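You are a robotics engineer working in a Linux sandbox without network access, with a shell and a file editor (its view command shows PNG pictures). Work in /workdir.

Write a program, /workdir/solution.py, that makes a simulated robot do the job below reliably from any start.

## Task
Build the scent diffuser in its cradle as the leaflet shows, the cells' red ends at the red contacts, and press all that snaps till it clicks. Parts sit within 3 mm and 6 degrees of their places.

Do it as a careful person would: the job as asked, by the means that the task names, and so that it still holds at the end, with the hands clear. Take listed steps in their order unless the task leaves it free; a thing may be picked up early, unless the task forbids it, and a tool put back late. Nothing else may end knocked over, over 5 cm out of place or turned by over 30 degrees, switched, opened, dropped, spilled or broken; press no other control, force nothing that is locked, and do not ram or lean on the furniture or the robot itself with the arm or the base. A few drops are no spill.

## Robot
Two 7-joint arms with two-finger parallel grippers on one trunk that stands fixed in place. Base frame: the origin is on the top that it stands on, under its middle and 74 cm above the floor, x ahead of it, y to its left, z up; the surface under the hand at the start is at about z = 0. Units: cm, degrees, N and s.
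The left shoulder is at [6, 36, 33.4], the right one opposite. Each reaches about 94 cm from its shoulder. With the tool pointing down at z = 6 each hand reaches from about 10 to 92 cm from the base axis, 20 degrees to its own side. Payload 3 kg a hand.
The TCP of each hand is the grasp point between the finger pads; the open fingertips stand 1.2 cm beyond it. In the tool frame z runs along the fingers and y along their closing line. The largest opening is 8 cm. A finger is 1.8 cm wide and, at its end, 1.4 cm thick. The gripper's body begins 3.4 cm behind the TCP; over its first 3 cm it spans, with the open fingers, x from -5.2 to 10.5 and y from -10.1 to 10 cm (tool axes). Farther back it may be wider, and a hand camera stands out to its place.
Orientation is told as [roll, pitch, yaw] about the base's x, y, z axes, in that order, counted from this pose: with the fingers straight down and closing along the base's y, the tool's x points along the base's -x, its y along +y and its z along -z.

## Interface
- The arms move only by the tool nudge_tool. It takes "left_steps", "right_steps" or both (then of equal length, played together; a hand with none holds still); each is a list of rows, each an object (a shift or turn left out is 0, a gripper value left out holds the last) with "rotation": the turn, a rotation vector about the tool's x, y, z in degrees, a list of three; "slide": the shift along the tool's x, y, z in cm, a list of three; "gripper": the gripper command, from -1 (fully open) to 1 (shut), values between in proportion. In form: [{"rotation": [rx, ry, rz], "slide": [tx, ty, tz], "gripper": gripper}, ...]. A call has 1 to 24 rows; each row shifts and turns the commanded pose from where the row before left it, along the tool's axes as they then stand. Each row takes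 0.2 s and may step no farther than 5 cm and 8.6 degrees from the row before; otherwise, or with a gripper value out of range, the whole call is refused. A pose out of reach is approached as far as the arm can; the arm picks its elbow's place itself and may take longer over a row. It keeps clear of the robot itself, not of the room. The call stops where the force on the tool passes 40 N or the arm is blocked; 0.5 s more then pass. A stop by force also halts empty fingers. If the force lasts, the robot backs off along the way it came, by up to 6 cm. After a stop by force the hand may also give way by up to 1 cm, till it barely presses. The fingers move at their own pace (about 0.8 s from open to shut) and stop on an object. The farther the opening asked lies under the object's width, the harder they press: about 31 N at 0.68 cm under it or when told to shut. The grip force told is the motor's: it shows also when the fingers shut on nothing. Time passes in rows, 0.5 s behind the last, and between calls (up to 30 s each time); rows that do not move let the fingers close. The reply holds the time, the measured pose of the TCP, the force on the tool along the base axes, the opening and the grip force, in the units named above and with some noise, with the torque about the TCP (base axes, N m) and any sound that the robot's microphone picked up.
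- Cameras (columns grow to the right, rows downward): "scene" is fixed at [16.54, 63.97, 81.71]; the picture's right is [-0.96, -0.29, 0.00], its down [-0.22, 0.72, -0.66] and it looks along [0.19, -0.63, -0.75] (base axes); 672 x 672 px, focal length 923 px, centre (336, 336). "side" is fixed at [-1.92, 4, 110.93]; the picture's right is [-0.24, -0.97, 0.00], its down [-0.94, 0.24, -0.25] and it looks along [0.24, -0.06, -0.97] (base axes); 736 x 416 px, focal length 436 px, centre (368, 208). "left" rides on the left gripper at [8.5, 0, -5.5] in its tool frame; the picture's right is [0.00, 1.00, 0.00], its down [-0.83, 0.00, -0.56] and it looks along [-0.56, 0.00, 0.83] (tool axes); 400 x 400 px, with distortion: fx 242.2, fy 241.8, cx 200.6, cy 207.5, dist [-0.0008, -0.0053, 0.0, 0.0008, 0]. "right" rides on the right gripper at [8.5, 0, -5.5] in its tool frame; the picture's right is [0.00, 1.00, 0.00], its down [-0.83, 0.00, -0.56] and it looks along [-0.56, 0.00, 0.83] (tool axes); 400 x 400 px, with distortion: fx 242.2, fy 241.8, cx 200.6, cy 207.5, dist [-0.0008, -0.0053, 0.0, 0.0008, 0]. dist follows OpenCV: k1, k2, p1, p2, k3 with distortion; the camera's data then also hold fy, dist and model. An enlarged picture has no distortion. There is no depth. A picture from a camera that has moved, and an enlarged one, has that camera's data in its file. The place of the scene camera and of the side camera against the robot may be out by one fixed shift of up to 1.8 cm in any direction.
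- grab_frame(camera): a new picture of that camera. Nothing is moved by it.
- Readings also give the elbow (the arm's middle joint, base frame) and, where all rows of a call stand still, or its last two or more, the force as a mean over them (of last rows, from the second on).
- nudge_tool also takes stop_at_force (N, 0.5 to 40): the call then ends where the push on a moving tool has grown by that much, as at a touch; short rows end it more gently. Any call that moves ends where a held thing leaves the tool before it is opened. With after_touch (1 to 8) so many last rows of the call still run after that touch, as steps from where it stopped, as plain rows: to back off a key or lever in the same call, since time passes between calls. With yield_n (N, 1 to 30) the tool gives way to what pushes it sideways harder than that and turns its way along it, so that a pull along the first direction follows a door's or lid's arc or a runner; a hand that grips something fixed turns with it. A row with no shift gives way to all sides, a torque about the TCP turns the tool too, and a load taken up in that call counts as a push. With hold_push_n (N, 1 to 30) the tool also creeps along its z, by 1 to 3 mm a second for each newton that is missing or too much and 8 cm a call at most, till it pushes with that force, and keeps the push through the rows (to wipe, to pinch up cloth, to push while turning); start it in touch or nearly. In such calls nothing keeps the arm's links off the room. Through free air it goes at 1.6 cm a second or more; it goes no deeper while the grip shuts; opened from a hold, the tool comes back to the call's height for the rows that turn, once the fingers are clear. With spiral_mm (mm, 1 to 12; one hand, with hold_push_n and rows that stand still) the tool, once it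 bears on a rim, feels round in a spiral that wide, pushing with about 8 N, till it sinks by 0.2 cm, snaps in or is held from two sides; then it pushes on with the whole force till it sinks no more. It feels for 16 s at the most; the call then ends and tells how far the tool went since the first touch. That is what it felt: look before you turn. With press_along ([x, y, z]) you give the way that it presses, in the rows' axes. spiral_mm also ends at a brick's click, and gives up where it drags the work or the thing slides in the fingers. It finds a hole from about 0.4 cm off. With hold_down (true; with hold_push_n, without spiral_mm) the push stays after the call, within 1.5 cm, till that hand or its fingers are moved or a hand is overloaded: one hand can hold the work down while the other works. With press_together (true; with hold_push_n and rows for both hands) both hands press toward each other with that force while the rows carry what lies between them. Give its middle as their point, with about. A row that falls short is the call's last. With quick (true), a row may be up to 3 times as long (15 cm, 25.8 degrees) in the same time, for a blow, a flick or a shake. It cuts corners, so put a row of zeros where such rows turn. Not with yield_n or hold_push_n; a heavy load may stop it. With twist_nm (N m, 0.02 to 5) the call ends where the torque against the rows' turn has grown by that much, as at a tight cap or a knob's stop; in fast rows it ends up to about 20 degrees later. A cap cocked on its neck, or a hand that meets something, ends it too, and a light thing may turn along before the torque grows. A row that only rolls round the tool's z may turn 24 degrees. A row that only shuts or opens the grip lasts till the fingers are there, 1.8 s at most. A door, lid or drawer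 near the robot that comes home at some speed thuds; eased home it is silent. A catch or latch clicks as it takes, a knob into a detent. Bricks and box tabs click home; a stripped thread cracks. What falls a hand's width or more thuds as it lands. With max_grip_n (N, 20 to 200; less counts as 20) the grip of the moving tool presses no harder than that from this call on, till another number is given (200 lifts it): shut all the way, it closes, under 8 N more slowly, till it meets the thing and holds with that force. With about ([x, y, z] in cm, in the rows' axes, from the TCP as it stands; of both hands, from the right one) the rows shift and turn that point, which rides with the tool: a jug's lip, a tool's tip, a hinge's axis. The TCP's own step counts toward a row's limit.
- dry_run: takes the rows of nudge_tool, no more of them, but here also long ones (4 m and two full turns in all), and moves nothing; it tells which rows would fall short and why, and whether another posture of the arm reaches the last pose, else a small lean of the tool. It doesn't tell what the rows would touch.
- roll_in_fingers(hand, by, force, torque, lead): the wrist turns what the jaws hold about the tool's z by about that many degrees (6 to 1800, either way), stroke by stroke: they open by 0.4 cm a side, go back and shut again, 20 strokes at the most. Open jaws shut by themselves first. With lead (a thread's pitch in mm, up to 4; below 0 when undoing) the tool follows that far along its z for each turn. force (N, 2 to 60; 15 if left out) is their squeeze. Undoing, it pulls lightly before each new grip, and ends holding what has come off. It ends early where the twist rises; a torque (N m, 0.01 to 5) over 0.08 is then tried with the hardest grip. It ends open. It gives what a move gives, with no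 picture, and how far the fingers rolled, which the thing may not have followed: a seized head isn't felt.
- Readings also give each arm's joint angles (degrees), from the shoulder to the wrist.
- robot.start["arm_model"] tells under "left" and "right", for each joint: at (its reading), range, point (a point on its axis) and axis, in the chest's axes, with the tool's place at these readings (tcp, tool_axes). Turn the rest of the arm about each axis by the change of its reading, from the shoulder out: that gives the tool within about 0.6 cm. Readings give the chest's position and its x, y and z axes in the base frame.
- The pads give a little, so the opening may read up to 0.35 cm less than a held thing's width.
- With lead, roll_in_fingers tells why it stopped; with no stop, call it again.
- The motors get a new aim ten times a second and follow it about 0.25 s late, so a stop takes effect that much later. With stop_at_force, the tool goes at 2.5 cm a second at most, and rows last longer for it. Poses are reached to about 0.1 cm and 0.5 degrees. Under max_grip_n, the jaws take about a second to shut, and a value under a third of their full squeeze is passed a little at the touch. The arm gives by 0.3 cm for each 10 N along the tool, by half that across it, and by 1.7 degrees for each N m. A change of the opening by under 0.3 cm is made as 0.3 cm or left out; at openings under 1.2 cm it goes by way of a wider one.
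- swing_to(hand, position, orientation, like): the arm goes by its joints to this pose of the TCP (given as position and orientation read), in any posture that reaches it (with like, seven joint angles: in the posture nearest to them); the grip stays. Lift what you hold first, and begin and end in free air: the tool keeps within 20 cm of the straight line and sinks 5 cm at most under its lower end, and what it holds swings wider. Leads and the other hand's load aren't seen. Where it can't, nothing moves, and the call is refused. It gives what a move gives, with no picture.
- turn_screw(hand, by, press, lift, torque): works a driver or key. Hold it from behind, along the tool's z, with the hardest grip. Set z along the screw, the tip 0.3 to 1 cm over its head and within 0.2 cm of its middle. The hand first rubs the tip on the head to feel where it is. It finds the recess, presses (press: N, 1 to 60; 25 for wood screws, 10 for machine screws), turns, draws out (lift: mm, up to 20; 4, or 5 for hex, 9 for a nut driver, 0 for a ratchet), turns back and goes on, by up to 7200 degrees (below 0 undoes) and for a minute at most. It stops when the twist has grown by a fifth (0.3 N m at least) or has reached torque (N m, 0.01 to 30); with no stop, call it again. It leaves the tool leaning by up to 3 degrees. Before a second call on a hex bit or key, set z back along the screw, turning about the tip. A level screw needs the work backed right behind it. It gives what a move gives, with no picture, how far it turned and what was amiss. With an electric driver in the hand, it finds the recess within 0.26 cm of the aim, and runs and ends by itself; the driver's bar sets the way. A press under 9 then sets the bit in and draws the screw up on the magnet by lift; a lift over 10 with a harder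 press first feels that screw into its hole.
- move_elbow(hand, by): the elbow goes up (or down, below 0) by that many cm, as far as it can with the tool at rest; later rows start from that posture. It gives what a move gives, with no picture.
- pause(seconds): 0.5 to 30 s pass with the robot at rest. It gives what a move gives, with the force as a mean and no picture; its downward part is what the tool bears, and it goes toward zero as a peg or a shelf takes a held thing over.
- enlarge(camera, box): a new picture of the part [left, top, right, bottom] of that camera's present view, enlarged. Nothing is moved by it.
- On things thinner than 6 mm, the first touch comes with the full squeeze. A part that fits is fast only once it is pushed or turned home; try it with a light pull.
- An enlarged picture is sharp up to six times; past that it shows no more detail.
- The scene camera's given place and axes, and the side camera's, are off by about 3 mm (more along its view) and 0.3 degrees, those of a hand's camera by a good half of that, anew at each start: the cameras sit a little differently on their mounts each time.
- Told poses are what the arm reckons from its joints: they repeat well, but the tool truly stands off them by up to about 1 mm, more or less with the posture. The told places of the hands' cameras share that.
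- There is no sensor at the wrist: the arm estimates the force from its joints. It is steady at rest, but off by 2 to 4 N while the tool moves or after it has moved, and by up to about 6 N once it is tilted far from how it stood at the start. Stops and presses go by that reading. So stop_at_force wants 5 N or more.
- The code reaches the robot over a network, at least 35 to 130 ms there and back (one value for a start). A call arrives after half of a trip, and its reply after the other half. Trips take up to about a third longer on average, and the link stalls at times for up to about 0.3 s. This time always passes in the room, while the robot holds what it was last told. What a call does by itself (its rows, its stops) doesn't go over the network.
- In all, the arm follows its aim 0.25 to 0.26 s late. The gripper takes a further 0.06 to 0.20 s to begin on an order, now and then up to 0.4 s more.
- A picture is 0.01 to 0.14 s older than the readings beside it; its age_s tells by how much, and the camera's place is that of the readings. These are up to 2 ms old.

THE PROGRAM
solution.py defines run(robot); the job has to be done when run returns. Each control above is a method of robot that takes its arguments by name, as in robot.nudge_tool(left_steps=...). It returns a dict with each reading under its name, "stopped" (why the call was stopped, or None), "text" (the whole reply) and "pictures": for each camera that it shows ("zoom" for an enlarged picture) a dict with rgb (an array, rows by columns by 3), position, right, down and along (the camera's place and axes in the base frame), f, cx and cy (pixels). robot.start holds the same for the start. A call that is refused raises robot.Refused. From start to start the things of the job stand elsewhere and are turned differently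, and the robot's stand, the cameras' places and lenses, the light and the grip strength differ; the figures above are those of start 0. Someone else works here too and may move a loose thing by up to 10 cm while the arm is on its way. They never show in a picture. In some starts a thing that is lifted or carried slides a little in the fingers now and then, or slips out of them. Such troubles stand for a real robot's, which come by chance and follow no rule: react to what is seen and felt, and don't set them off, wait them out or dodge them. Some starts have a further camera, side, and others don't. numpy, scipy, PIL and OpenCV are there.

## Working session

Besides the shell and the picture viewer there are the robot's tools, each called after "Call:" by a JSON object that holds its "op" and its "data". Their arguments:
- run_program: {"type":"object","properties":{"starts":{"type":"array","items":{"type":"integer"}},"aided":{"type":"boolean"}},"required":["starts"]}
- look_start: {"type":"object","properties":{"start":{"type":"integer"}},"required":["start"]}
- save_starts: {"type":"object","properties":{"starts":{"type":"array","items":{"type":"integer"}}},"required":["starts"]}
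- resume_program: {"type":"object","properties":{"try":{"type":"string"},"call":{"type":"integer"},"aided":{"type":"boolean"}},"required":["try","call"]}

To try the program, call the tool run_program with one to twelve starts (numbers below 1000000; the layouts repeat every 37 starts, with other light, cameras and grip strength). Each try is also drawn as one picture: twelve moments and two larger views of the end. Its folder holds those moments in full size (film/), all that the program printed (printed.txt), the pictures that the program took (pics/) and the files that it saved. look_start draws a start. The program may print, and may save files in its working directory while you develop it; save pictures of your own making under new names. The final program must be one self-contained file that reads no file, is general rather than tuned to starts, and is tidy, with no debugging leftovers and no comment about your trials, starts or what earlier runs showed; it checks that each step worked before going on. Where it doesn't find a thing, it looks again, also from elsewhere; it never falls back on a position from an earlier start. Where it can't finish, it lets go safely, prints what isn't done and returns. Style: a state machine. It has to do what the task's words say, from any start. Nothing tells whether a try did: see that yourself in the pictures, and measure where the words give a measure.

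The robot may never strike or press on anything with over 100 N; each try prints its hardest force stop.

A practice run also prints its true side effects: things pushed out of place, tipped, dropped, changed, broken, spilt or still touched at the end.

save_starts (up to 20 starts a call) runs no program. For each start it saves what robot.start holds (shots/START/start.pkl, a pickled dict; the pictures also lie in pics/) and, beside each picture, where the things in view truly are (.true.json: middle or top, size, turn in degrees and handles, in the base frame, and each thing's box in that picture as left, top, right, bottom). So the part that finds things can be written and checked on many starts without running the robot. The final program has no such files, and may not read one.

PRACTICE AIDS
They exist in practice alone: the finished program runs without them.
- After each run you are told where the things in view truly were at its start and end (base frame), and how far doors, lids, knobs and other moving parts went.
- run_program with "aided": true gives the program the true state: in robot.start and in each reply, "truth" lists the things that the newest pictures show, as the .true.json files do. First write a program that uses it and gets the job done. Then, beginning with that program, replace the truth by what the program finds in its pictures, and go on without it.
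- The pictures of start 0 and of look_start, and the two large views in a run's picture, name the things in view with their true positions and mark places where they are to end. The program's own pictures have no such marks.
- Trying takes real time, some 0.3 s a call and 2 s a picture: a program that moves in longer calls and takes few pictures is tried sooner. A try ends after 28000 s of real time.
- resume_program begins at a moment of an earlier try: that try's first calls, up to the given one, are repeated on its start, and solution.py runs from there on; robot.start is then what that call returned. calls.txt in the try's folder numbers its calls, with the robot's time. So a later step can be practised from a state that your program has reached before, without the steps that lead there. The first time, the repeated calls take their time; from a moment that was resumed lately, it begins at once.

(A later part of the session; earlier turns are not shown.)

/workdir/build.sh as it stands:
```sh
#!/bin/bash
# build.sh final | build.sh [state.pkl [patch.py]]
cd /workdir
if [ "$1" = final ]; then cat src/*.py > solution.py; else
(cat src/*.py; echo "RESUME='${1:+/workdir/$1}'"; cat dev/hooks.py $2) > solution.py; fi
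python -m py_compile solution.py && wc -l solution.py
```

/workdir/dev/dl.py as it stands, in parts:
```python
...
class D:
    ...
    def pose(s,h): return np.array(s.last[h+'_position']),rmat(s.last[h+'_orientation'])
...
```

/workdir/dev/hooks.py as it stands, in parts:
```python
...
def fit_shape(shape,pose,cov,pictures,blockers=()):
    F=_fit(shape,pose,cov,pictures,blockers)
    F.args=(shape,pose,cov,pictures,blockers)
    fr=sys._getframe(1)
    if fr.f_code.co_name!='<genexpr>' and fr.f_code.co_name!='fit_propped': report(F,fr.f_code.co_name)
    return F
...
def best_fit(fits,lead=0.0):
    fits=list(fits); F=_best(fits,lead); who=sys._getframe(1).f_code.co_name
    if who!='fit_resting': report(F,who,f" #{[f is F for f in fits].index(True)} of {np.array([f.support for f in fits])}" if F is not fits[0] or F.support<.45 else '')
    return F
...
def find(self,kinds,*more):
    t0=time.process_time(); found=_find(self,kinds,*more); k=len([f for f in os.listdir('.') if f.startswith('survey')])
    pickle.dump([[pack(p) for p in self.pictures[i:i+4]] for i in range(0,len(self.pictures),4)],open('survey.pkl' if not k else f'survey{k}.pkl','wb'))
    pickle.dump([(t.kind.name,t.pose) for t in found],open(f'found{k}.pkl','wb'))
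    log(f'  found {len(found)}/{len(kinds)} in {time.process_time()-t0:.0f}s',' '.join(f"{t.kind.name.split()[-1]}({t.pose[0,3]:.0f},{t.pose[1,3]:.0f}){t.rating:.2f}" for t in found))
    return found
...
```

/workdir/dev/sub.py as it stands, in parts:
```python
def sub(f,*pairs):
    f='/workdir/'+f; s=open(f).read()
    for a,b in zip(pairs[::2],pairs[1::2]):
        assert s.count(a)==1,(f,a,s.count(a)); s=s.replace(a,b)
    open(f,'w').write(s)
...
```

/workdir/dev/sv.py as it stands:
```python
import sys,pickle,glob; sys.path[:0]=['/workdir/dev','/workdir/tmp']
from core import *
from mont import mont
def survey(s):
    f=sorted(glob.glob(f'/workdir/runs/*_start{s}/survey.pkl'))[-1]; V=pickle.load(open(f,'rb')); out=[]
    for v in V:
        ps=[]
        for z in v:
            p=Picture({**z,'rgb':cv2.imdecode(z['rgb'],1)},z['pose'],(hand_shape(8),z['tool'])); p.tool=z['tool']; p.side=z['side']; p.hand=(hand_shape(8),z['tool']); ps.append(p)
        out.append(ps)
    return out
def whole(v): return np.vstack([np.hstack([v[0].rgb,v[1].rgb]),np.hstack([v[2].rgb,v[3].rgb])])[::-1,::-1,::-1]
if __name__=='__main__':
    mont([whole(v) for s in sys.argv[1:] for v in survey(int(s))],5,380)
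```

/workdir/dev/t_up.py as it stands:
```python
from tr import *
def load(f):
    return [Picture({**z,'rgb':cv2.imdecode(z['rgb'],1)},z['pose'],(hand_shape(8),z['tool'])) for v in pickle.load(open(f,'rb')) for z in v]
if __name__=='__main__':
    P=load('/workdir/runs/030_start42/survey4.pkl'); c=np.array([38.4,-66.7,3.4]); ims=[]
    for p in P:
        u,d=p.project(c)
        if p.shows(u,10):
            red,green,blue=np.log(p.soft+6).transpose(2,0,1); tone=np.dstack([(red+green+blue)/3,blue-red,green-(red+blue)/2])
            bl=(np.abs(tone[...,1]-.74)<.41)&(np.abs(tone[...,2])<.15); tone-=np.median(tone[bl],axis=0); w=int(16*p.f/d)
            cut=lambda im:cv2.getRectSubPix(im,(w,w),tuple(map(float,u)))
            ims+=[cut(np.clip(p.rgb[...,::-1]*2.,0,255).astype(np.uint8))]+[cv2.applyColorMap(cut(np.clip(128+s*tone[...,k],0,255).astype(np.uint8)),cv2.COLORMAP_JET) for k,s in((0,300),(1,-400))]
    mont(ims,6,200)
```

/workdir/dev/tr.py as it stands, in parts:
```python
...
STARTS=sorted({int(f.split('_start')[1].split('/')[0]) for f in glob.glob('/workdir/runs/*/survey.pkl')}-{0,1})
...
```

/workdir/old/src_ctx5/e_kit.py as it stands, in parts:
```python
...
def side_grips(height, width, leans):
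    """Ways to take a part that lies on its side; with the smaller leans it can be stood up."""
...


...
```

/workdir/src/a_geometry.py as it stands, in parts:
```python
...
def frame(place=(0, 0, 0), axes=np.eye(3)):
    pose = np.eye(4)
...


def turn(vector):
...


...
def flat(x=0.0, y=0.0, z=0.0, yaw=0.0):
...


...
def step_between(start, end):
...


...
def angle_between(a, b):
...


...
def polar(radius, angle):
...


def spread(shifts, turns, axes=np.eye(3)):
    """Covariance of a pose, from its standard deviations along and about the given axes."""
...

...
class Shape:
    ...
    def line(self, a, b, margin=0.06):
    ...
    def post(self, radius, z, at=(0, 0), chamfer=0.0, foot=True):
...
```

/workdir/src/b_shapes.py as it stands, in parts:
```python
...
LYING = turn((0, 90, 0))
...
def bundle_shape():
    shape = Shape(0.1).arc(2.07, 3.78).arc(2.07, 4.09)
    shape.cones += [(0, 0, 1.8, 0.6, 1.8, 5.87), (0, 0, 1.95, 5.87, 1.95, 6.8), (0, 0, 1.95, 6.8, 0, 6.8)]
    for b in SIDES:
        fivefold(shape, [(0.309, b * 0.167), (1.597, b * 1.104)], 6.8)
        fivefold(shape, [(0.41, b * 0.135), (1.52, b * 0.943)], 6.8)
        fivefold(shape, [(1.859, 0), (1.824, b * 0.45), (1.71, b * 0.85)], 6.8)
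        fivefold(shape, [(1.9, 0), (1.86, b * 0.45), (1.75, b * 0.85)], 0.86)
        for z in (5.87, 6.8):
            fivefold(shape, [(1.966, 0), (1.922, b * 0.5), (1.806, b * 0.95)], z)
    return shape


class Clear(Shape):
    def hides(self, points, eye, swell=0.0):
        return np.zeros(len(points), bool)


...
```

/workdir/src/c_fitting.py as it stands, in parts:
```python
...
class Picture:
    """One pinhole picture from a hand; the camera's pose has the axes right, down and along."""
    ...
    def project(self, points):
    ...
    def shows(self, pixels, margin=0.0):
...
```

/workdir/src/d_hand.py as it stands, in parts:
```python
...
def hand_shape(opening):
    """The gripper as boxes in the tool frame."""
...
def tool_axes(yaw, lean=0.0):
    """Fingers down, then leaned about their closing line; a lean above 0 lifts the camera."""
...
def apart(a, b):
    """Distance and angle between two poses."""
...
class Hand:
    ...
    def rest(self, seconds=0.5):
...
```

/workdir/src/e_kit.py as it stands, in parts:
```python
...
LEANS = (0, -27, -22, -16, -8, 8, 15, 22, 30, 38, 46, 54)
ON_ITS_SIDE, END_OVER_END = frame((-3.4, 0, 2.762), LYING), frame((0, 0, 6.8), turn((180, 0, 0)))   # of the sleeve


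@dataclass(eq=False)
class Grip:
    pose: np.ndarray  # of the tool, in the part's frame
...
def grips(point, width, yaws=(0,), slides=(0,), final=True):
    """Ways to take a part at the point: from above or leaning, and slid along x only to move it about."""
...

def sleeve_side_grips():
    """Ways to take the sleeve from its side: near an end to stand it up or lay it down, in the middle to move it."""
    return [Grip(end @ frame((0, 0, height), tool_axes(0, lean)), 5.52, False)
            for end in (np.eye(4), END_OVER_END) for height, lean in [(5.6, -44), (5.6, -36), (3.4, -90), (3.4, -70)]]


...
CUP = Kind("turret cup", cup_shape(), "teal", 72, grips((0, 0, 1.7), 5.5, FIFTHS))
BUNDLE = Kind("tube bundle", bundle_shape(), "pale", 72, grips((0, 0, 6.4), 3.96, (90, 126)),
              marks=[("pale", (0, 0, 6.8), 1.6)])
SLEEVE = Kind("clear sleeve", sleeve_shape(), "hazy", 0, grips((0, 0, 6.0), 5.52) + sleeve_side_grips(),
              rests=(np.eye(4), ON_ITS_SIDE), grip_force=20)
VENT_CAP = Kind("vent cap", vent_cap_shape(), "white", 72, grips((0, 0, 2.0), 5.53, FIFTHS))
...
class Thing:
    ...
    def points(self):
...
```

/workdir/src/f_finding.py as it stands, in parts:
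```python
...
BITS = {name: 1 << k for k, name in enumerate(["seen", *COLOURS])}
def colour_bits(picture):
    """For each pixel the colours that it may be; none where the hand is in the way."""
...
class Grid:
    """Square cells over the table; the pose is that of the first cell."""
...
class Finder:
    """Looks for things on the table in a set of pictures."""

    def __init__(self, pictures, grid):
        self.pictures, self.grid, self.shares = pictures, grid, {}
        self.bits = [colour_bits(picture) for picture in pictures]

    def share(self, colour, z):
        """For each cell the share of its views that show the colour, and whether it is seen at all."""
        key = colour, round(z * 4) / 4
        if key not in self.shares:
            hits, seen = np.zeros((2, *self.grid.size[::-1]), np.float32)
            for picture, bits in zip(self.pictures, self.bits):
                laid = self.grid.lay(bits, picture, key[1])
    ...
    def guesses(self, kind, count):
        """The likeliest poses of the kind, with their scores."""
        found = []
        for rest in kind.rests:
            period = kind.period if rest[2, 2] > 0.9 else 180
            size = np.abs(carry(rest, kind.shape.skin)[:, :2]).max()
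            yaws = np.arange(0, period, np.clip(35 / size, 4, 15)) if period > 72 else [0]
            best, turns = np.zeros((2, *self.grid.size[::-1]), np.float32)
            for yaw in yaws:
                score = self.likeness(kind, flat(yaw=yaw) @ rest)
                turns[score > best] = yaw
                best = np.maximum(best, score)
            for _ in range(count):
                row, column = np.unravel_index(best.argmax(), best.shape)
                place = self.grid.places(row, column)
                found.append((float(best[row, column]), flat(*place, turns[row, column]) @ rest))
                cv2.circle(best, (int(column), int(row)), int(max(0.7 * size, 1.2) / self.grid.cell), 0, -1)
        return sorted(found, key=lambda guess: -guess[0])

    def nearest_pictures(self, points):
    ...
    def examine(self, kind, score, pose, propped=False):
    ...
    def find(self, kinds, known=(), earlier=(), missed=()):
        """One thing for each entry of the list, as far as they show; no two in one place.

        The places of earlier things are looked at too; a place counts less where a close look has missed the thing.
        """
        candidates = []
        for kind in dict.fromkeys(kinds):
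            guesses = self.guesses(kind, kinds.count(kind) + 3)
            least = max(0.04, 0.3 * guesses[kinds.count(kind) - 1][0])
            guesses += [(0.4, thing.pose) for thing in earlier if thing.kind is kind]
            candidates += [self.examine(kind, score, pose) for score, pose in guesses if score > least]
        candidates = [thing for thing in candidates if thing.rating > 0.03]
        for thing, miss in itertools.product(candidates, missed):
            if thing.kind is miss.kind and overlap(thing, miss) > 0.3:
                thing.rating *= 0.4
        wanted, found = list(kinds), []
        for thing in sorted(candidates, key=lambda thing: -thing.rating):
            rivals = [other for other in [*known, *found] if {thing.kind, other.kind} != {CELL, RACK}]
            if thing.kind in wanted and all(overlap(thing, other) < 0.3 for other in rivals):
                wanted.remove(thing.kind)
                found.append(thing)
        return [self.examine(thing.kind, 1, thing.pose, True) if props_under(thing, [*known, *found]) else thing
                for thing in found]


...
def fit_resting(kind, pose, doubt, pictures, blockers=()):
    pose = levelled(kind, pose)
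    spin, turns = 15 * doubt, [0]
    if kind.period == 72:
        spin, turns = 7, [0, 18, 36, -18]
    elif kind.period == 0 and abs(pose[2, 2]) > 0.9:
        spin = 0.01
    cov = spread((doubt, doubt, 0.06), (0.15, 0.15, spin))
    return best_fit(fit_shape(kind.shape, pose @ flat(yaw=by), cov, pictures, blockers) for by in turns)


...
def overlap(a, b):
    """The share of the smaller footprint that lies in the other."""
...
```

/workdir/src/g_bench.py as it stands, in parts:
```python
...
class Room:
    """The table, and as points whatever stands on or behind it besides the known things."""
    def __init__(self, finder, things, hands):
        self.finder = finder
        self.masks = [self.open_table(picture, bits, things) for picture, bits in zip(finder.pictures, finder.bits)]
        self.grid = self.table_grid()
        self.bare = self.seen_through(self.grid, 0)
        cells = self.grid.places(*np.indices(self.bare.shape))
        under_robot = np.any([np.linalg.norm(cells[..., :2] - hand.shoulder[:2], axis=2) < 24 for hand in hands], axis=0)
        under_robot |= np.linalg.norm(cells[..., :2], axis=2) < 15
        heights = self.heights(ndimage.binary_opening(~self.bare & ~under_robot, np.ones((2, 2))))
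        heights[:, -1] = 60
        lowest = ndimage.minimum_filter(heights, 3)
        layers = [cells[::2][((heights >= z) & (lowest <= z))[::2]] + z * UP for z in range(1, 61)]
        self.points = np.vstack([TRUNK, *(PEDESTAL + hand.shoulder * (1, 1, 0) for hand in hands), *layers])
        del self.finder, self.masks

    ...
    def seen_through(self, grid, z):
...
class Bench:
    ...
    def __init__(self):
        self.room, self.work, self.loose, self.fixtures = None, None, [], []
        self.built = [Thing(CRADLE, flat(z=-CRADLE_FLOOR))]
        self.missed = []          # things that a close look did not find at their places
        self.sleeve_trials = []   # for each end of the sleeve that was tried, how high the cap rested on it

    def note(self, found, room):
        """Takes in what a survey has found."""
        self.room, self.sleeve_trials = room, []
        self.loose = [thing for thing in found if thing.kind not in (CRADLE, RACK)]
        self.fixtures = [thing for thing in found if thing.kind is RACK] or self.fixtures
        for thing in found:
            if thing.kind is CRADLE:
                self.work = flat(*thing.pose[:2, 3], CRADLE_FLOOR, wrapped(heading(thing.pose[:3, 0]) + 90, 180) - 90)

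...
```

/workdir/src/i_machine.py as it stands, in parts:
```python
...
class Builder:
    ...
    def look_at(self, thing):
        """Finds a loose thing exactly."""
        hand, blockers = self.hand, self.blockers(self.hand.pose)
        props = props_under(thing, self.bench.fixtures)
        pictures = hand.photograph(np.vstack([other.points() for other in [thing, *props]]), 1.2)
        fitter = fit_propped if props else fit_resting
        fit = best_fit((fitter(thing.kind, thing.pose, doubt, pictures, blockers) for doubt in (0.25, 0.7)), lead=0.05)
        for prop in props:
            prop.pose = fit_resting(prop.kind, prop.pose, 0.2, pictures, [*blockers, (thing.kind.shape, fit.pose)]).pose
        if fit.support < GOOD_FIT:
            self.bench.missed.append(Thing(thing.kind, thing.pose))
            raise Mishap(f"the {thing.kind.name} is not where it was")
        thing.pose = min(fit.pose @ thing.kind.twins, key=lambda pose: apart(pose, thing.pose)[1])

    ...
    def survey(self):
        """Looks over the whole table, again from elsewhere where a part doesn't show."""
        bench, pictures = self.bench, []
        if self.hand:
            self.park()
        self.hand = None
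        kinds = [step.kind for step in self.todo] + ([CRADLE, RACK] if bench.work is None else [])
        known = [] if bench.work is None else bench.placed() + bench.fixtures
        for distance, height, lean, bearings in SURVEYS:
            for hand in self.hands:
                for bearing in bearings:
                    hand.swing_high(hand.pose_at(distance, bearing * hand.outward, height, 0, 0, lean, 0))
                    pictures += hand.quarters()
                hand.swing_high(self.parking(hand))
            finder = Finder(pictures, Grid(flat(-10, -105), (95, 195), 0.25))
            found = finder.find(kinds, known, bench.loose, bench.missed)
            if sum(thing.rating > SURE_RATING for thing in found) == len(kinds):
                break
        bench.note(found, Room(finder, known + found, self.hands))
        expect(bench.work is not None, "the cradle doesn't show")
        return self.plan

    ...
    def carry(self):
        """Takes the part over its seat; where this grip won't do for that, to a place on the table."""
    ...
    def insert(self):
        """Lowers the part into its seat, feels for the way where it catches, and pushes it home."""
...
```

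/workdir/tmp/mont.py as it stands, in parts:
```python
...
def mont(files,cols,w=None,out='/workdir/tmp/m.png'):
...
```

```bash
cd /workdir && sed -n 224,229p runs/033_start77/log.txt | cut -c1-300; cat dev/tr.py; cd dev && cat > t_ly.py <<'E'
from t_up import *
P=load('/workdir/runs/033_start77/survey1.pkl')+load('/workdir/runs/033_start77/survey2.pkl'); c=np.array([34.2,-86.1,1.9]); ims=[]
for p in P:
    u,d=p.project(c)
    if p.shows(u,25):
        w=int(16*p.f/d); ims+=[cv2.getRectSubPix(np.clip(p.rgb[...,::-1]*1.5,0,255).astype(np.uint8),(w,w),tuple(map(float,u)))]
print(len(ims)); mont(ims[:8],4,300)
E
python t_ly.py
```

```text
  plan bundle right cost 0.2 at [ 43.8  -80.88   6.59] yaw -11 lean 15 final True call 966
    106_bundle_approach_at s0.56 n684 p4 d[ -0.05  -0.02  -0.11   0.03   0.04 -16.88]
     # 980   {'heard': 'thud'} F[-0.6 -1.4  1.8] w4.65
     ~ moved #980 grasp tube bundle [ 43.8 -81.    3.4] y80.0 t180 -> [ 34.2 -86.1   1.9] y-15.0 t90
  !! grasp: the fingers didn't get the part call 989 t 883 (array([ 43.65, -80.93,  10.42]), 7.98, [-52.9, 30.7, 5.4, 109.1, -15.2, 53.2, -28.0])
  found 3/3 in 4s cap(45,-64)0.47 sleeve(25,-85)0.27 bundle(75,-101)0.08
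from sv import *
NAME={'diffuser chassis':'chassis','small fan':'fan','fan retainer':'retainer','circuit board':'board','battery cell':'cell','diffuser cover':'cover','battery hatch':'hatch','red key cap':'red cap','green key cap':'green cap','speed knob':'knob','filter pad':'filter','turret cup':'cup','scented tube bundle':'bundle','clear sleeve':'sleeve','vent cap':'vent cap'}
ALL=pickle.load(open('/workdir/tmp/allt.pkl','rb'))
def truth(s): return [(NAME[t['name']],t) for t in ALL[s%37] if t['name'] in NAME]
STARTS=sorted({int(f.split('_start')[1].split('/')[0]) for f in glob.glob('/workdir/runs/*/survey.pkl')}-{0,1})

KN={'chassis':CHASSIS,'fan':FAN,'retainer':RETAINER,'board':BOARD,'cell':CELL,'cover':COVER,'hatch':HATCH,'red cap':RED_CAP,'green cap':GREEN_CAP,'knob':KNOB,'filter':FILTER,'cup':CUP,'bundle':BUNDLE,'sleeve':SLEEVE,'vent cap':VENT_CAP}
6
```

```bash
cd /workdir && grep -n "def mont" -A8 dev/*.py | head -24; sed -n 975,990p runs/033_start77/calls.txt | cut -c1-260
```

```text
975 869.2 s nudge_tool
976 869.9 s nudge_tool
977 870.7 s nudge_tool
978 871.4 s nudge_tool
979 872.1 s nudge_tool
980 874.7 s nudge_tool
981 875.4 s nudge_tool
982 876.2 s nudge_tool
983 876.9 s nudge_tool
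984 877.6 s nudge_tool
985 878.8 s nudge_tool
986 879.8 s pause
987 881.0 s nudge_tool
988 882.1 s nudge_tool
989 883.2 s nudge_tool
990 884.3 s pause
```

```bash
cd /workdir && grep -rn "mont *=\|import.*mont\|def mont" dev/*.py tmp/*.py | head; ls -t tmp/*.png tmp/*.jpg dev/*.png dev/*.jpg 2>/dev/null | head -3
```

```text
dev/exp.py:3:from mont import mont
dev/pfit.py:4:from mont import mont
dev/rect.py:3:from mont import mont
dev/refine.py:3:from mont import mont
dev/sv.py:3:from mont import mont
tmp/mont.py:2:def mont(files,cols,w=None,out='/workdir/tmp/m.png'):
tmp/mount.py:4:from mont import mont
tmp/stat2.py:3:from mont import mont
tmp/v.py:3:from mont import mont
tmp/m.png
tmp/o.png
tmp/m2.png
```

View /workdir/tmp/m.png

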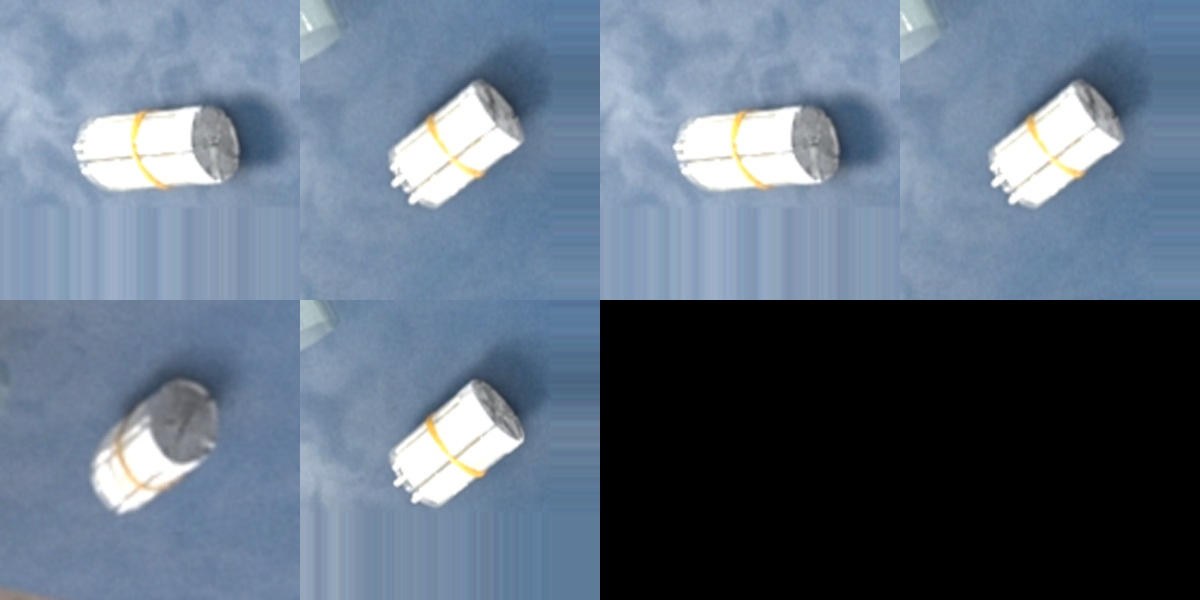

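```bash
cd /workdir && cp -r src tmp/src_ctx9 && cat dev/sub.py && cat dev/sv.py | head -20 && python - <<'E'
import sys; sys.path.insert(0,'dev')
from sub import sub
sub('src/b_shapes.py','''    shape.cones += [(0, 0, 1.8, 0.6, 1.8, 5.87), (0, 0, 1.95, 5.87, 1.95, 6.8), (0, 0, 1.95, 6.8, 0, 6.8)]
''','''    shape.cones += [(0, 0, 1.8, 0.6, 1.8, 5.87), (0, 0, 1.95, 5.87, 1.95, 6.8), (0, 0, 1.95, 6.8, 0, 6.8)]
    shape.flanks.append((0, 0, 1.9, 0.86, 1.9, 5.87))
    for k in range(5):
        shape.post(0.16, (0, 0.6), polar(1.13, 72 * k))
''')
sub('src/e_kit.py','''ON_ITS_SIDE, END_OVER_END = frame((-3.4, 0, 2.762), LYING), frame((0, 0, 6.8), turn((180, 0, 0)))   # of the sleeve
''','''END_OVER_END = frame((0, 0, 6.8), turn((180, 0, 0)))   # of the two tall parts, the bundle and the sleeve
''','''def sleeve_side_grips():
    """Ways to take the sleeve from its side: near an end to stand it up or lay it down, in the middle to move it."""
    return [Grip(end @ frame((0, 0, height), tool_axes(0, lean)), 5.52, False)
''','''def side_grips(width):
    """Ways to take a tall part from its side: near an end to stand it up or lay it down, in the middle to move it."""
    return [Grip(end @ frame((0, 0, height), tool_axes(0, lean)), width, False)
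''','''@dataclass(eq=False)
class Kind:''','''def standing_or_lying(radius):
    return np.eye(4), frame((-3.4, 0, radius), LYING)


@dataclass(eq=False)
class Kind:''','''grips((0, 0, 6.4), 3.96, (90, 126)),
              marks=[("pale", (0, 0, 6.8), 1.6)])''','''grips((0, 0, 6.4), 3.96, (90, 126)) + side_grips(3.96),
              marks=[("pale", (0, 0, 6.8), 1.6)], rests=standing_or_lying(1.93))''',
'''grips((0, 0, 6.0), 5.52) + sleeve_side_grips(),
              rests=(np.eye(4), ON_ITS_SIDE), grip_force=20)''','''grips((0, 0, 6.0), 5.52) + side_grips(5.52),
              rests=standing_or_lying(2.762), grip_force=20)''')
sub('src/f_finding.py','''    spin, turns = 15 * doubt, [0]
    if kind.period == 72:
        spin, turns = 7, [0, 18, 36, -18]
    elif kind.period == 0 and abs(pose[2, 2]) > 0.9:
        spin = 0.01
    cov = spread((doubt, doubt, 0.06), (0.15, 0.15, spin))
    return best_fit(fit_shape(kind.shape, pose @ flat(yaw=by), cov, pictures, blockers) for by in turns)
''','''    spin, variants, standing = 15 * doubt, [np.eye(4)], abs(pose[2, 2]) > 0.9
    if standing and kind.period == 72:
        spin, variants = 7, [flat(yaw=by) for by in (0, 18, 36, -18)]
    elif standing and kind.period == 0:
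        spin = 0.01
    elif kind is BUNDLE:
        variants.append(END_OVER_END @ flat(z=-0.86))
    cov = spread((doubt, doubt, 0.06), (0.15, 0.15, spin))
    return best_fit(fit_shape(kind.shape, pose @ variant, cov, pictures, blockers) for variant in variants)
''')
sub('src/i_machine.py','''key=lambda pose: apart(pose, thing.pose)[1])''','''key=lambda pose: angle_between(pose[:3, 0], thing.pose[:3, 0]))''')
E
./build.sh final; grep -rn "ON_ITS_SIDE\|sleeve_side" src dev/hooks.py dev/t_plan.py
```

```text
def sub(f,*pairs):
    f='/workdir/'+f; s=open(f).read()
    for a,b in zip(pairs[::2],pairs[1::2]):
        assert s.count(a)==1,(f,a,s.count(a)); s=s.replace(a,b)
    open(f,'w').write(s)
def between(f,a,b):
    s=open('/workdir/'+f).read(); i=s.index(a); return s[i:s.index(b,i)]
import sys,pickle,glob; sys.path[:0]=['/workdir/dev','/workdir/tmp']
from core import *
from mont import mont
def survey(s):
    f=sorted(glob.glob(f'/workdir/runs/*_start{s}/survey.pkl'))[-1]; V=pickle.load(open(f,'rb')); out=[]
    for v in V:
        ps=[]
        for z in v:
            p=Picture({**z,'rgb':cv2.imdecode(z['rgb'],1)},z['pose'],(hand_shape(8),z['tool'])); p.tool=z['tool']; p.side=z['side']; p.hand=(hand_shape(8),z['tool']); ps.append(p)
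        out.append(ps)
    return out
def whole(v): return np.vstack([np.hstack([v[0].rgb,v[1].rgb]),np.hstack([v[2].rgb,v[3].rgb])])[::-1,::-1,::-1]
if __name__=='__main__':
    mont([whole(v) for s in sys.argv[1:] for v in survey(int(s))],5,380)
2025 solution.py
```

```bash
cd /workdir && cat dev/core.py | head -8; cd dev && cat > t_ly.py <<'E'
from t_up import *
import time
def un(z): return Picture({**z,'rgb':cv2.imdecode(z['rgb'],1)},z['pose'],(hand_shape(z['opening']),z['tool']))
for k in (1,2,3,4):
    P=load(f'/workdir/runs/033_start77/survey{k}.pkl'); F=Finder(P,Grid(flat(-10,-105),(95,195),.25))
    print([(round(s,2),p[:3,3].round(1).tolist(),round(p[2,2])) for s,p in F.guesses(BUNDLE,4)[:4]])
    for t in F.find([BUNDLE,SLEEVE,VENT_CAP]): print('   ',t.kind.name,round(t.rating,2),carry(t.pose,(0,0,3.4)).round(2),t.pose[:3,2].round(2))
    t=F.find([BUNDLE])[0]; pics=F.nearest_pictures(t.points())
    print('   flips',[round(fit_shape(BUNDLE.shape,t.pose@v,spread((.3,.3,.06),(.15,.15,4)),pics).support,2) for v in (np.eye(4),END_OVER_END@flat(z=-.86))])
print('old close fits')
for f in sorted(glob.glob('/workdir/runs/03[0-5]*/f*bundle*_[ah][te]*.pkl'))[:40]:
    pose,cov,fp,sup,pics,bl,built=pickle.load(open(f,'rb')); pics=[un(z) for z in pics]
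    if not pics: continue
    G=fit_shape(BUNDLE.shape,pose,cov,pics,[pics[0].hand])
    print(f[14:].replace('start','').replace('bundle_',''),f'{sup:.2f}->{G.support:.2f}',step_between(fp,G.pose).round(2))
E
python t_ly.py
```

```text
import glob
for _f in sorted(glob.glob('/workdir/src/*.py')): exec(compile(open(_f).read(),_f,'exec'))
np.set_printoptions(precision=3,suppress=True,linewidth=200)
def campose(c):
    A=np.c_[c['right'],c['down'],c['along']]; u,_,v=np.linalg.svd(A); return frame(c['position'],u@v)
def overlay(pic,bodies,blockers=(),size=None,gain=1.4,pad=25,flip=True):
    im=np.clip(pic.rgb[:,:,::-1]*gain,0,255).astype(np.uint8); U=[]
    for sh,po in bodies:
[(0.61, [36.7, 48.1, 1.9], 0), (0.57, [33.8, -90.4, 1.9], 0), (0.46, [36.4, 50.4, 1.9], 0), (0.45, [35.8, 45.9, 1.9], 0)]
    vent cap 0.47 [ 44.52 -63.53   3.4 ] [0. 0. 1.]
    clear sleeve 0.27 [ 21.79 -83.69   2.76] [-0.86  0.51  0.  ]
    tube bundle 0.22 [36.46 53.34  1.93] [-0. -1.  0.]
   flips [0.37, 0.3]
[(0.63, [36.7, 48.1, 1.9], 0), (0.48, [35.8, 45.9, 1.9], 0), (0.48, [33.8, -90.4, 1.9], 0), (0.48, [36.4, 50.4, 1.9], 0)]
    vent cap 0.45 [ 44.54 -63.59   3.4 ] [0. 0. 1.]
    clear sleeve 0.27 [ 21.81 -83.71   2.76] [-0.85  0.52  0.  ]
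    tube bundle 0.21 [36.56 53.36  1.93] [ 0.02 -1.    0.  ]
   flips [0.36, 0.29]
[(0.61, [36.7, 48.1, 1.9], 0), (0.57, [33.8, -90.4, 1.9], 0), (0.45, [36.4, 50.4, 1.9], 0), (0.45, [35.8, 45.9, 1.9], 0)]
    vent cap 0.47 [ 44.5  -63.55   3.4 ] [0. 0. 1.]
    clear sleeve 0.28 [ 21.79 -83.72   2.76] [-0.86  0.52  0.  ]
    tube bundle 0.22 [36.49 53.38  1.93] [-0.01 -1.    0.  ]
   flips [0.37, 0.29]
[(0.63, [36.7, 48.1, 1.9], 0), (0.48, [36.4, 50.4, 1.9], 0), (0.48, [35.8, 45.9, 1.9], 0), (0.48, [33.8, -90.4, 1.9], 0)]
    vent cap 0.46 [ 44.53 -63.61   3.4 ] [0. 0. 1.]
    clear sleeve 0.29 [ 21.79 -83.73   2.76] [-0.85  0.52  0.  ]
    tube bundle 0.21 [ 34.26 -86.01   1.93] [0.24 0.97 0.  ]
   flips [0.44, 0.42]
old close fits
030_39/f115_approach_at.pkl 0.60->0.56 [ 0.01 -0.01  0.   -0.08 -0.02  0.03]
030_39/f116_carry_held.pkl 0.57->0.52 [-0.   -0.   -0.   -0.01  0.    0.01]
030_39/f117_align_held.pkl 0.58->0.55 [ 0.07  0.02  0.03 -0.02 -0.31  0.12]
030_39/f119_align_held.pkl 0.59->0.55 [ 0.01 -0.01  0.   -0.1  -0.07  0.07]
030_42/f113_approach_at.pkl 0.58->0.56 [-0.    0.    0.    0.01 -0.01  0.  ]
030_42/f114_carry_held.pkl 0.48->0.47 [-0.    0.02  0.01  0.2  -0.03  0.09]
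030_42/f115_align_held.pkl 0.51->0.47 [-0.    0.04  0.    0.29 -0.01  0.14]
030_42/f117_align_held.pkl 0.53->0.50 [ 0.   -0.01 -0.   -0.07 -0.   -0.04]
030_43/f102_approach_at.pkl 0.59->0.38 [-0.01 -0.    0.03  0.04 -0.04 -6.01]
030_43/f103_carry_held.pkl 0.54->0.53 [-0.    0.   -0.    0.04  0.01  0.02]
030_43/f104_align_held.pkl 0.50->0.49 [-0.04 -0.03  0.02 -0.12  0.24  0.  ]
030_43/f106_align_held.pkl 0.54->0.52 [ 0.   -0.05  0.01 -0.38 -0.1  -0.19]
030_44/f103_approach_at.pkl 0.57->0.53 [ 0.01  0.01  0.01 -0.01 -0.05  0.03]
030_44/f104_carry_held.pkl 0.55->0.51 [-0.02 -0.06 -0.03 -0.19  0.03  0.03]
030_44/f105_align_held.pkl 0.54->0.51 [ 0.05  0.04  0.02  0.15 -0.13 -0.02]
030_44/f107_align_held.pkl 0.54->0.51 [ 0.    0.01  0.    0.05 -0.   -0.02]
030_49/f105_approach_at.pkl 0.57->0.54 [ 0.   -0.01  0.01 -0.05  0.03  0.02]
030_49/f106_carry_held.pkl 0.50->0.47 [ 0.01  0.02  0.    0.14 -0.08 -0.08]
030_49/f107_align_held.pkl 0.52->0.50 [-0.   -0.03  0.   -0.2   0.08  0.11]
030_49/f109_align_held.pkl 0.52->0.51 [-0.01 -0.   -0.   -0.04  0.03  0.02]
030_56/f099_approach_at.pkl 0.57->0.54 [-0.01 -0.01  0.01 -0.05  0.09  0.04]
030_56/f100_carry_held.pkl 0.54->0.51 [ 0.05 -0.1   0.04 -0.3  -0.18  0.  ]
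030_56/f101_align_held.pkl 0.59->0.55 [ 0.   -0.    0.   -0.02 -0.    0.01]
030_56/f103_align_held.pkl 0.59->0.56 [-0.01 -0.   -0.   -0.05  0.04  0.04]
030_57/f110_approach_at.pkl 0.56->0.52 [-0.01 -0.    0.01 -0.02  0.03 -0.  ]
030_57/f111_carry_held.pkl 0.51->0.48 [-0.   -0.02 -0.   -0.16  0.03 -0.03]
030_57/f112_align_held.pkl 0.52->0.48 [-0.01 -0.    0.01 -0.04 -0.03 -0.  ]
030_57/f114_align_held.pkl 0.54->0.49 [ 0.08 -0.01 -0.03 -0.08 -0.46 -0.04]
031_61/f106_approach_at.pkl 0.56->0.53 [-0.01 -0.01  0.01 -0.03  0.08  0.04]
031_61/f107_carry_held.pkl 0.53->0.51 [-0.   -0.01  0.01 -0.04  0.07  0.04]
031_61/f108_align_held.pkl 0.52->0.50 [ 0.02 -0.05  0.02 -0.27  0.05  0.13]
031_61/f110_align_held.pkl 0.55->0.51 [-0.05  0.01 -0.02 -0.04  0.14  0.05]
031_62/f106_approach_at.pkl 0.59->0.56 [-0.03 -0.01  0.02  0.05  0.17  0.08]
031_62/f107_carry_held.pkl 0.55->0.54 [-0.06  0.02  0.    0.22  0.44  0.3 ]
031_62/f108_align_held.pkl 0.53->0.50 [-0.01 -0.05  0.01 -0.34  0.17  0.23]
031_62/f110_align_held.pkl 0.54->0.46 [ 0.02  0.01 -0.04  0.22 -0.45  1.12]
031_63/f124_approach_at.pkl 0.55->0.31 [-0.04 -0.05  0.08 -0.01  0.07 -7.5 ]
031_63/f125_carry_held.pkl 0.51->0.48 [-0.02  0.    0.01  0.05  0.13  0.04]
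031_63/f126_align_held.pkl 0.54->0.50 [ 0.01 -0.03 -0.   -0.22 -0.09 -0.08]
031_63/f128_align_held.pkl 0.52->0.49 [ 0.   -0.01 -0.   -0.07 -0.01 -0.04]
```

```bash
cd /workdir/dev && cat > t_ly2.py <<'E'
from t_up import *
P=load('/workdir/runs/033_start77/survey1.pkl')+load('/workdir/runs/033_start77/survey2.pkl')[32:]; ims=[]
for c in ([34.2,-86.1,1.9],[36.5,53.3,1.9]):
  n=0
  for p in P:
    u,d=p.project(np.array(c))
    if p.shows(u,15) and n<3:
        n+=1;w=int(16*p.f/d); cut=lambda im:cv2.getRectSubPix(im,(w,w),tuple(map(float,u))); b=colour_bits(p)
        ims+=[cut(np.clip(p.rgb[...,::-1]*1.2,0,255).astype(np.uint8)),cut(np.dstack([(b&BITS[k]>0)*255 for k in('table','pale','orange')]).astype(np.uint8))]
mont(ims,6,200)
E
python t_ly2.py
```

```text
(no output)
```

View /workdir/tmp/m.png

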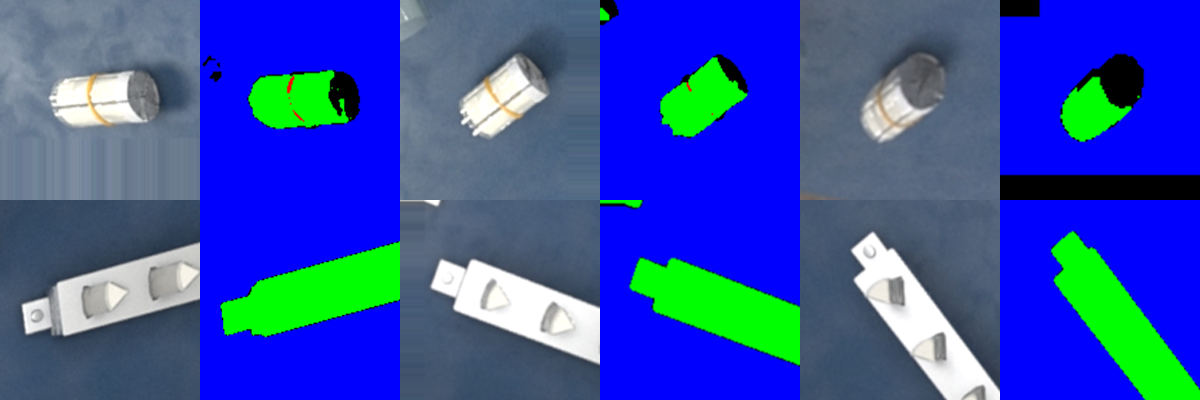

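```bash
cd /workdir && python - <<'E'
import sys; sys.path.insert(0,'dev')
from sub import sub
sub('src/b_shapes.py','''    shape.flanks.append((0, 0, 1.9, 0.86, 1.9, 5.87))
    for k in range(5):
        shape.post(0.16, (0, 0.6), polar(1.13, 72 * k))
''','','''class Clear(Shape):''','''def toppled_bundle_shape():
    """On its side the bundle also shows its tubes' seams and its pins."""
    shape = bundle_shape()
    shape.flanks.append((0, 0, 1.92, 0.86, 1.92, 6.8))
    for k in range(5):
        shape.post(0.16, (0, 0.6), polar(1.13, 72 * k)).line(*((*polar(1.9, 72 * k + 36), z) for z in (0.86, 6.8)))
    return shape


class Clear(Shape):''')
sub('src/f_finding.py','''    spin, variants, standing = 15 * doubt, [np.eye(4)], abs(pose[2, 2]) > 0.9
''','''    shape, spin, variants, standing = kind.shape, 15 * doubt, [np.eye(4)], abs(pose[2, 2]) > 0.9
''','''        variants.append(END_OVER_END @ flat(z=-0.86))
''','''        shape, variants = toppled_bundle_shape(), [np.eye(4), END_OVER_END @ flat(z=-0.86)]
''','fit_shape(kind.shape, pose @ variant','fit_shape(shape, pose @ variant',
'''    """Looks for things on the table in a set of pictures."""

    def __init__(self, pictures, grid):
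        self.pictures, self.grid, self.shares = pictures, grid, {}
''','''    """Looks for things on the table in a set of pictures; less so in the cells where other clutter has been seen."""

    def __init__(self, pictures, grid, clutter=False):
        self.pictures, self.grid, self.clutter, self.shares = pictures, grid, clutter, {}
''','''                best = np.maximum(best, score)
''','''                best = np.maximum(best, score)
            best[self.clutter] *= 0.4
''')
sub('src/g_bench.py','''        self.bare = self.seen_through(self.grid, 0)
''','''        self.bare, self.clutter = self.seen_through(self.grid, 0), ~self.seen_through(finder.grid, 0)
''','''        self.missed = [] ''','''        self.clutter = False      # where the first survey saw something other than the table and the kit
        self.missed = [] ''','''        self.room, self.sleeve_trials = room, []
''','''        self.clutter = self.clutter if self.room else room.clutter
        self.room, self.sleeve_trials = room, []
''')
sub('src/i_machine.py','Finder(pictures, Grid(flat(-10, -105), (95, 195), 0.25))','Finder(pictures, Grid(flat(-10, -105), (95, 195), 0.25), bench.clutter)')
E
cd dev && cat > t_ly.py <<'E'
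from t_up import *
from multiprocessing import Pool
GR=Grid(flat(-10,-105),(95,195),.25); K={k.name:k for k in list(globals().values()) if isinstance(k,Kind)}
class H:
    def __init__(s,y): s.shoulder=np.array([6,y,33.4])
def first(f):
    P=load(f); F=Finder(P,GR); out=[]
    G=F.guesses(BUNDLE,4)
    for up in (1,0):
        c=[F.examine(BUNDLE,s,p) for s,p in G if round(p[2,2])==up]; t=max(c,key=lambda t:t.rating); out.append((round(t.rating,2),carry(t.pose,(0,0,3.4))[:2].round().astype(int).tolist()))
    return f[14:-11],out
if __name__=='__main__':
    P=load('/workdir/runs/033_start77/survey.pkl'); F=Finder(P,GR); R=Room(F,[Thing(K[n],p) for n,p in pickle.load(open('/workdir/runs/033_start77/found0.pkl','rb'))],[H(36),H(-36)])
    for k in (1,2,3,4):
        P=load(f'/workdir/runs/033_start77/survey{k}.pkl'); F=Finder(P,GR,R.clutter)
        print([(round(s,2),p[:3,3].round(1).tolist(),round(p[2,2])) for s,p in F.guesses(BUNDLE,4)[:3]])
        t=F.find([BUNDLE])[0]; pics=F.nearest_pictures(t.points()); print('   ',round(t.rating,2),carry(t.pose,(0,0,3.4)).round(2),t.pose[:3,2].round(2))
        print('   flips',[round(fit_shape(toppled_bundle_shape(),t.pose@v,spread((.3,.3,.06),(.15,.15,4)),pics).support,2) for v in (np.eye(4),END_OVER_END@flat(z=-.86))])
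    fs=[sorted(glob.glob(f'/workdir/runs/*_start{s}/survey.pkl'))[0] for s in STARTS]
    with Pool(8) as p:
        for r in p.imap(first,fs): print(r[0][4:],*r[1])
E
nproc; OMP_NUM_THREADS=1 python t_ly.py
```

```text
2
[(0.55, [33.8, -90.6, 1.9], 0), (0.44, [75.8, -103.5, 0.0], 1), (0.43, [46.1, -67.4, 1.9], 0)]
    0.18 [ 34.13 -86.31   1.93] [-0.22 -0.98  0.  ]
   flips [0.33, 0.3]
[(0.5, [75.8, -103.0, 0.0], 1), (0.5, [33.5, -90.9, 1.9], 0), (0.45, [75.8, -101.5, 0.0], 1)]
    0.19 [ 34.13 -86.38   1.93] [-0.19 -0.98  0.  ]
   flips [0.38, 0.35]
[(0.54, [33.8, -90.6, 1.9], 0), (0.48, [75.8, -103.8, 0.0], 1), (0.45, [76.0, -92.0, 0.0], 1)]
    0.18 [ 34.16 -86.32   1.93] [-0.24 -0.97  0.  ]
   flips [0.34, 0.29]
[(0.5, [75.8, -103.8, 0.0], 1), (0.5, [33.5, -91.1, 1.9], 0), (0.47, [75.8, -99.2, 0.0], 1)]
    0.18 [ 33.99 -86.89   1.93] [-0.16 -0.99  0.  ]
   flips [0.37, 0.36]
start39 (0.49, [31, -25]) (0.19, [43, -13])
start40 (0.25, [44, -81]) (0.2, [45, -82])
start41 (0.37, [42, -29]) (0.15, [40, -13])
start42 (0.3, [40, -70]) (0.21, [37, 61])
start43 (0.34, [50, -39]) (0.17, [51, -40])
start44 (0.36, [30, -34]) (0.16, [38, -17])
start45 (0.34, [40, -20]) (0.15, [49, -7])
start46 (0.34, [39, -36]) (0.15, [40, -38])
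start47 (0.26, [43, -58]) (0.21, [37, 86])
start48 (0.4, [41, -29]) (0.15, [52, -29])
start49 (0.37, [33, -20]) (0.18, [45, -8])
start50 (0.4, [32, -33]) (0.15, [32, -35])
start51 (0.34, [40, -39]) (0.15, [52, -30])
start52 (0.31, [48, -28]) (0.15, [50, -29])
start53 (0.44, [33, -30]) (0.23, [34, -20])
start54 (0.3, [51, -39]) (0.16, [52, -40])
start55 (0.34, [47, -24]) (0.17, [50, -7])
start56 (0.33, [41, -42]) (0.16, [52, -35])
start57 (0.25, [40, -68]) (0.22, [37, 62])
start58 (0.39, [41, -18]) (0.16, [48, 6])
start59 (0.37, [30, -33]) (0.18, [44, -12])
start60 (0.36, [37, -26]) (0.19, [30, -44])
start61 (0.41, [40, -23]) (0.17, [44, -4])
start62 (0.41, [35, -18]) (0.16, [45, -12])
start63 (0.27, [50, -63]) (0.22, [37, 61])
start64 (0.36, [37, -26]) (0.16, [42, 1])
start65 (0.39, [28, -25]) (0.16, [44, 24])
start66 (0.36, [41, -21]) (0.19, [56, -19])
start67 (0.34, [49, -30]) (0.23, [45, -15])
start68 (0.36, [29, -28]) (0.14, [41, -28])
start74 (0.29, [47, -36]) (0.15, [43, -20])
start75 (0.21, [30, -83]) (0.2, [37, 51])
start77 (0.24, [44, -81]) (0.19, [44, -82])
start78 (0.36, [42, -29]) (0.15, [40, -13])
start79 (0.27, [40, -70]) (0.18, [37, 61])
start100 (0.26, [50, -64]) (0.2, [40, -29])
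start101 (0.35, [37, -26]) (0.15, [42, 1])
start102 (0.37, [28, -25]) (0.21, [49, -27])
start105 (0.42, [29, -28]) (0.22, [40, -27])
start116 (0.27, [40, -70]) (0.2, [40, -71])
```

```bash
cd /workdir && python - <<'E'
import sys; sys.path.insert(0,'dev')
from sub import sub
sub('src/f_finding.py','''            best[self.clutter] *= 0.4
''','''            best *= np.where(self.clutter, 0.4, 1) * (0.7 if kind is BUNDLE and lies(rest) else 1)
''','''            period = kind.period if rest[2, 2] > 0.9 else 180
''','''            period = 180 if lies(rest) else kind.period
''','''            if thing.kind is miss.kind and overlap(thing, miss) > 0.3:''','''            if thing.kind is miss.kind and lies(thing.pose) == lies(miss.pose) and overlap(thing, miss) > 0.3:''',
'''    shape, spin, variants, standing = kind.shape, 15 * doubt, [np.eye(4)], abs(pose[2, 2]) > 0.9
    if standing and kind.period == 72:
        spin, variants = 7, [flat(yaw=by) for by in (0, 18, 36, -18)]
    elif standing and kind.period == 0:
        spin = 0.01
    elif kind is BUNDLE:
        shape, variants = toppled_bundle_shape(), [np.eye(4), END_OVER_END @ flat(z=-0.86)]
''','''    shape, spin, variants = kind.shape, 15 * doubt, [np.eye(4)]
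    if kind is BUNDLE and lies(pose):
        shape, variants = toppled_bundle_shape(), [np.eye(4), END_OVER_END @ flat(z=-0.86)]
    elif kind.period == 72:
        spin, variants = 7, [flat(yaw=by) for by in (0, 18, 36, -18)]
    elif kind.period == 0 and not lies(pose):
        spin = 0.01
''')
sub('src/e_kit.py','''@dataclass(eq=False)
class Kind:''','''def lies(pose):
    """Whether a part in this pose is on its side."""
    return abs(pose[2, 2]) < 0.7


@dataclass(eq=False)
class Kind:''')
E
cat > dev/p_topple.py <<'E'
def patch(b):
    K={k.name:k for k in list(globals().values()) if isinstance(k,Kind)}
    P=[Picture({**z,'rgb':cv2.imdecode(z['rgb'],1)},z['pose'],(hand_shape(8),z['tool'])) for v in pickle.load(open('/workdir/runs/033_start77/survey.pkl','rb')) for z in v]
    b.bench.clutter=Room(Finder(P,Grid(flat(-10,-105),(95,195),.25)),[Thing(K[n],p) for n,p in pickle.load(open('/workdir/runs/033_start77/found0.pkl','rb'))],b.hands).clutter
    b.step=b.todo[0]; b.hand=b.hands[1]
    return b.survey
E
ls runs/033_start77/state_96* ; ./build.sh runs/033_start77/state_966.pkl dev/p_topple.py; cd dev; (OMP_NUM_THREADS=1 python t_plan.py > ../tmp/t_plan.out 2>&1 &)
```

```text
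runs/033_start77/state_966.pkl
2176 solution.py
```

Call:
{"op": "resume_program", "data": {"try": "033_start77", "call": 989, "aided": true}}

```text
start 77: the program ran to its end; ended at 1907 s after 1241 calls; force stops 0; side effects: none; picture: runs/036_start77/film.png
truly, at the start (base frame, cm): diffuser chassis middle [21.4, -19.1, 1.6], turned -148.0 degrees; small fan middle [37.8, -30.2, 0.5], turned -146.0 degrees; circuit board middle [46.2, -24.1, 1.4], turned 41.0 degrees; filter pad middle [43.7, -47.3, 0.5], turned 65.0 degrees; scented tube bundle middle [43.8, -81.0, 3.4], turned 80.0 degrees; fan retainer middle [38.2, -51.5, 0.5], turned -98.0 degrees; fan retainer middle [33.0, -11.2, 0.5], turned 11.0 degrees; battery cell middle [37.8, -39.2, 0.7], turned 111.0 degrees; battery cell middle [48.2, -37.3, 0.7], turned -42.0 degrees; diffuser cover middle [16.1, -67.8, 1.7], turned -114.0 degrees; battery hatch middle [16.6, -49.7, 0.8], turned -156.0 degrees; speed knob middle [52.2, -47.4, 0.8], turned -73.0 degrees; green key cap middle [28.7, -30.6, 0.6], turned -139.0 degrees; red key cap middle [51.9, -54.3, 0.6], turned -9.0 degrees; turret cup middle [57.8, -79.1, 1.7], turned -90.0 degrees; clear sleeve middle [21.8, -83.7, 2.8], turned 55.0 degrees
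truly, at the end (base frame, cm): diffuser chassis middle [29.6, -46.0, 2.2], turned -90.0 degrees; small fan middle [29.6, -51.5, 2.6], turned 180.0 degrees; circuit board middle [29.6, -46.0, 4.0], turned -90.0 degrees; filter pad middle [29.5, -51.6, 4.9], turned 49.0 degrees; scented tube bundle middle [34.2, -86.1, 1.9], turned -15.0 degrees; fan retainer middle [31.2, -53.1, 3.6], turned 102.0 degrees; battery cell middle [30.7, -40.4, 2.9], turned -90.0 degrees; battery cell middle [28.5, -40.4, 2.9], turned -90.0 degrees; diffuser cover middle [29.6, -46.0, 3.2], turned -90.0 degrees; battery hatch middle [29.5, -40.4, 4.8], turned -90.0 degrees; speed knob middle [30.4, -46.0, 5.3], turned 153.0 degrees; green key cap middle [28.3, -44.9, 5.1], turned 146.0 degrees; red key cap middle [28.3, -47.1, 5.1], turned 171.0 degrees; turret cup middle [29.6, -51.5, 6.1], turned 53.0 degrees; clear sleeve middle [21.8, -83.7, 2.8], turned 55.0 degrees; vent cap middle [44.5, -63.7, 1.0], turned 96.0 degrees
Not done: tube bundle, clear sleeve, vent cap
```

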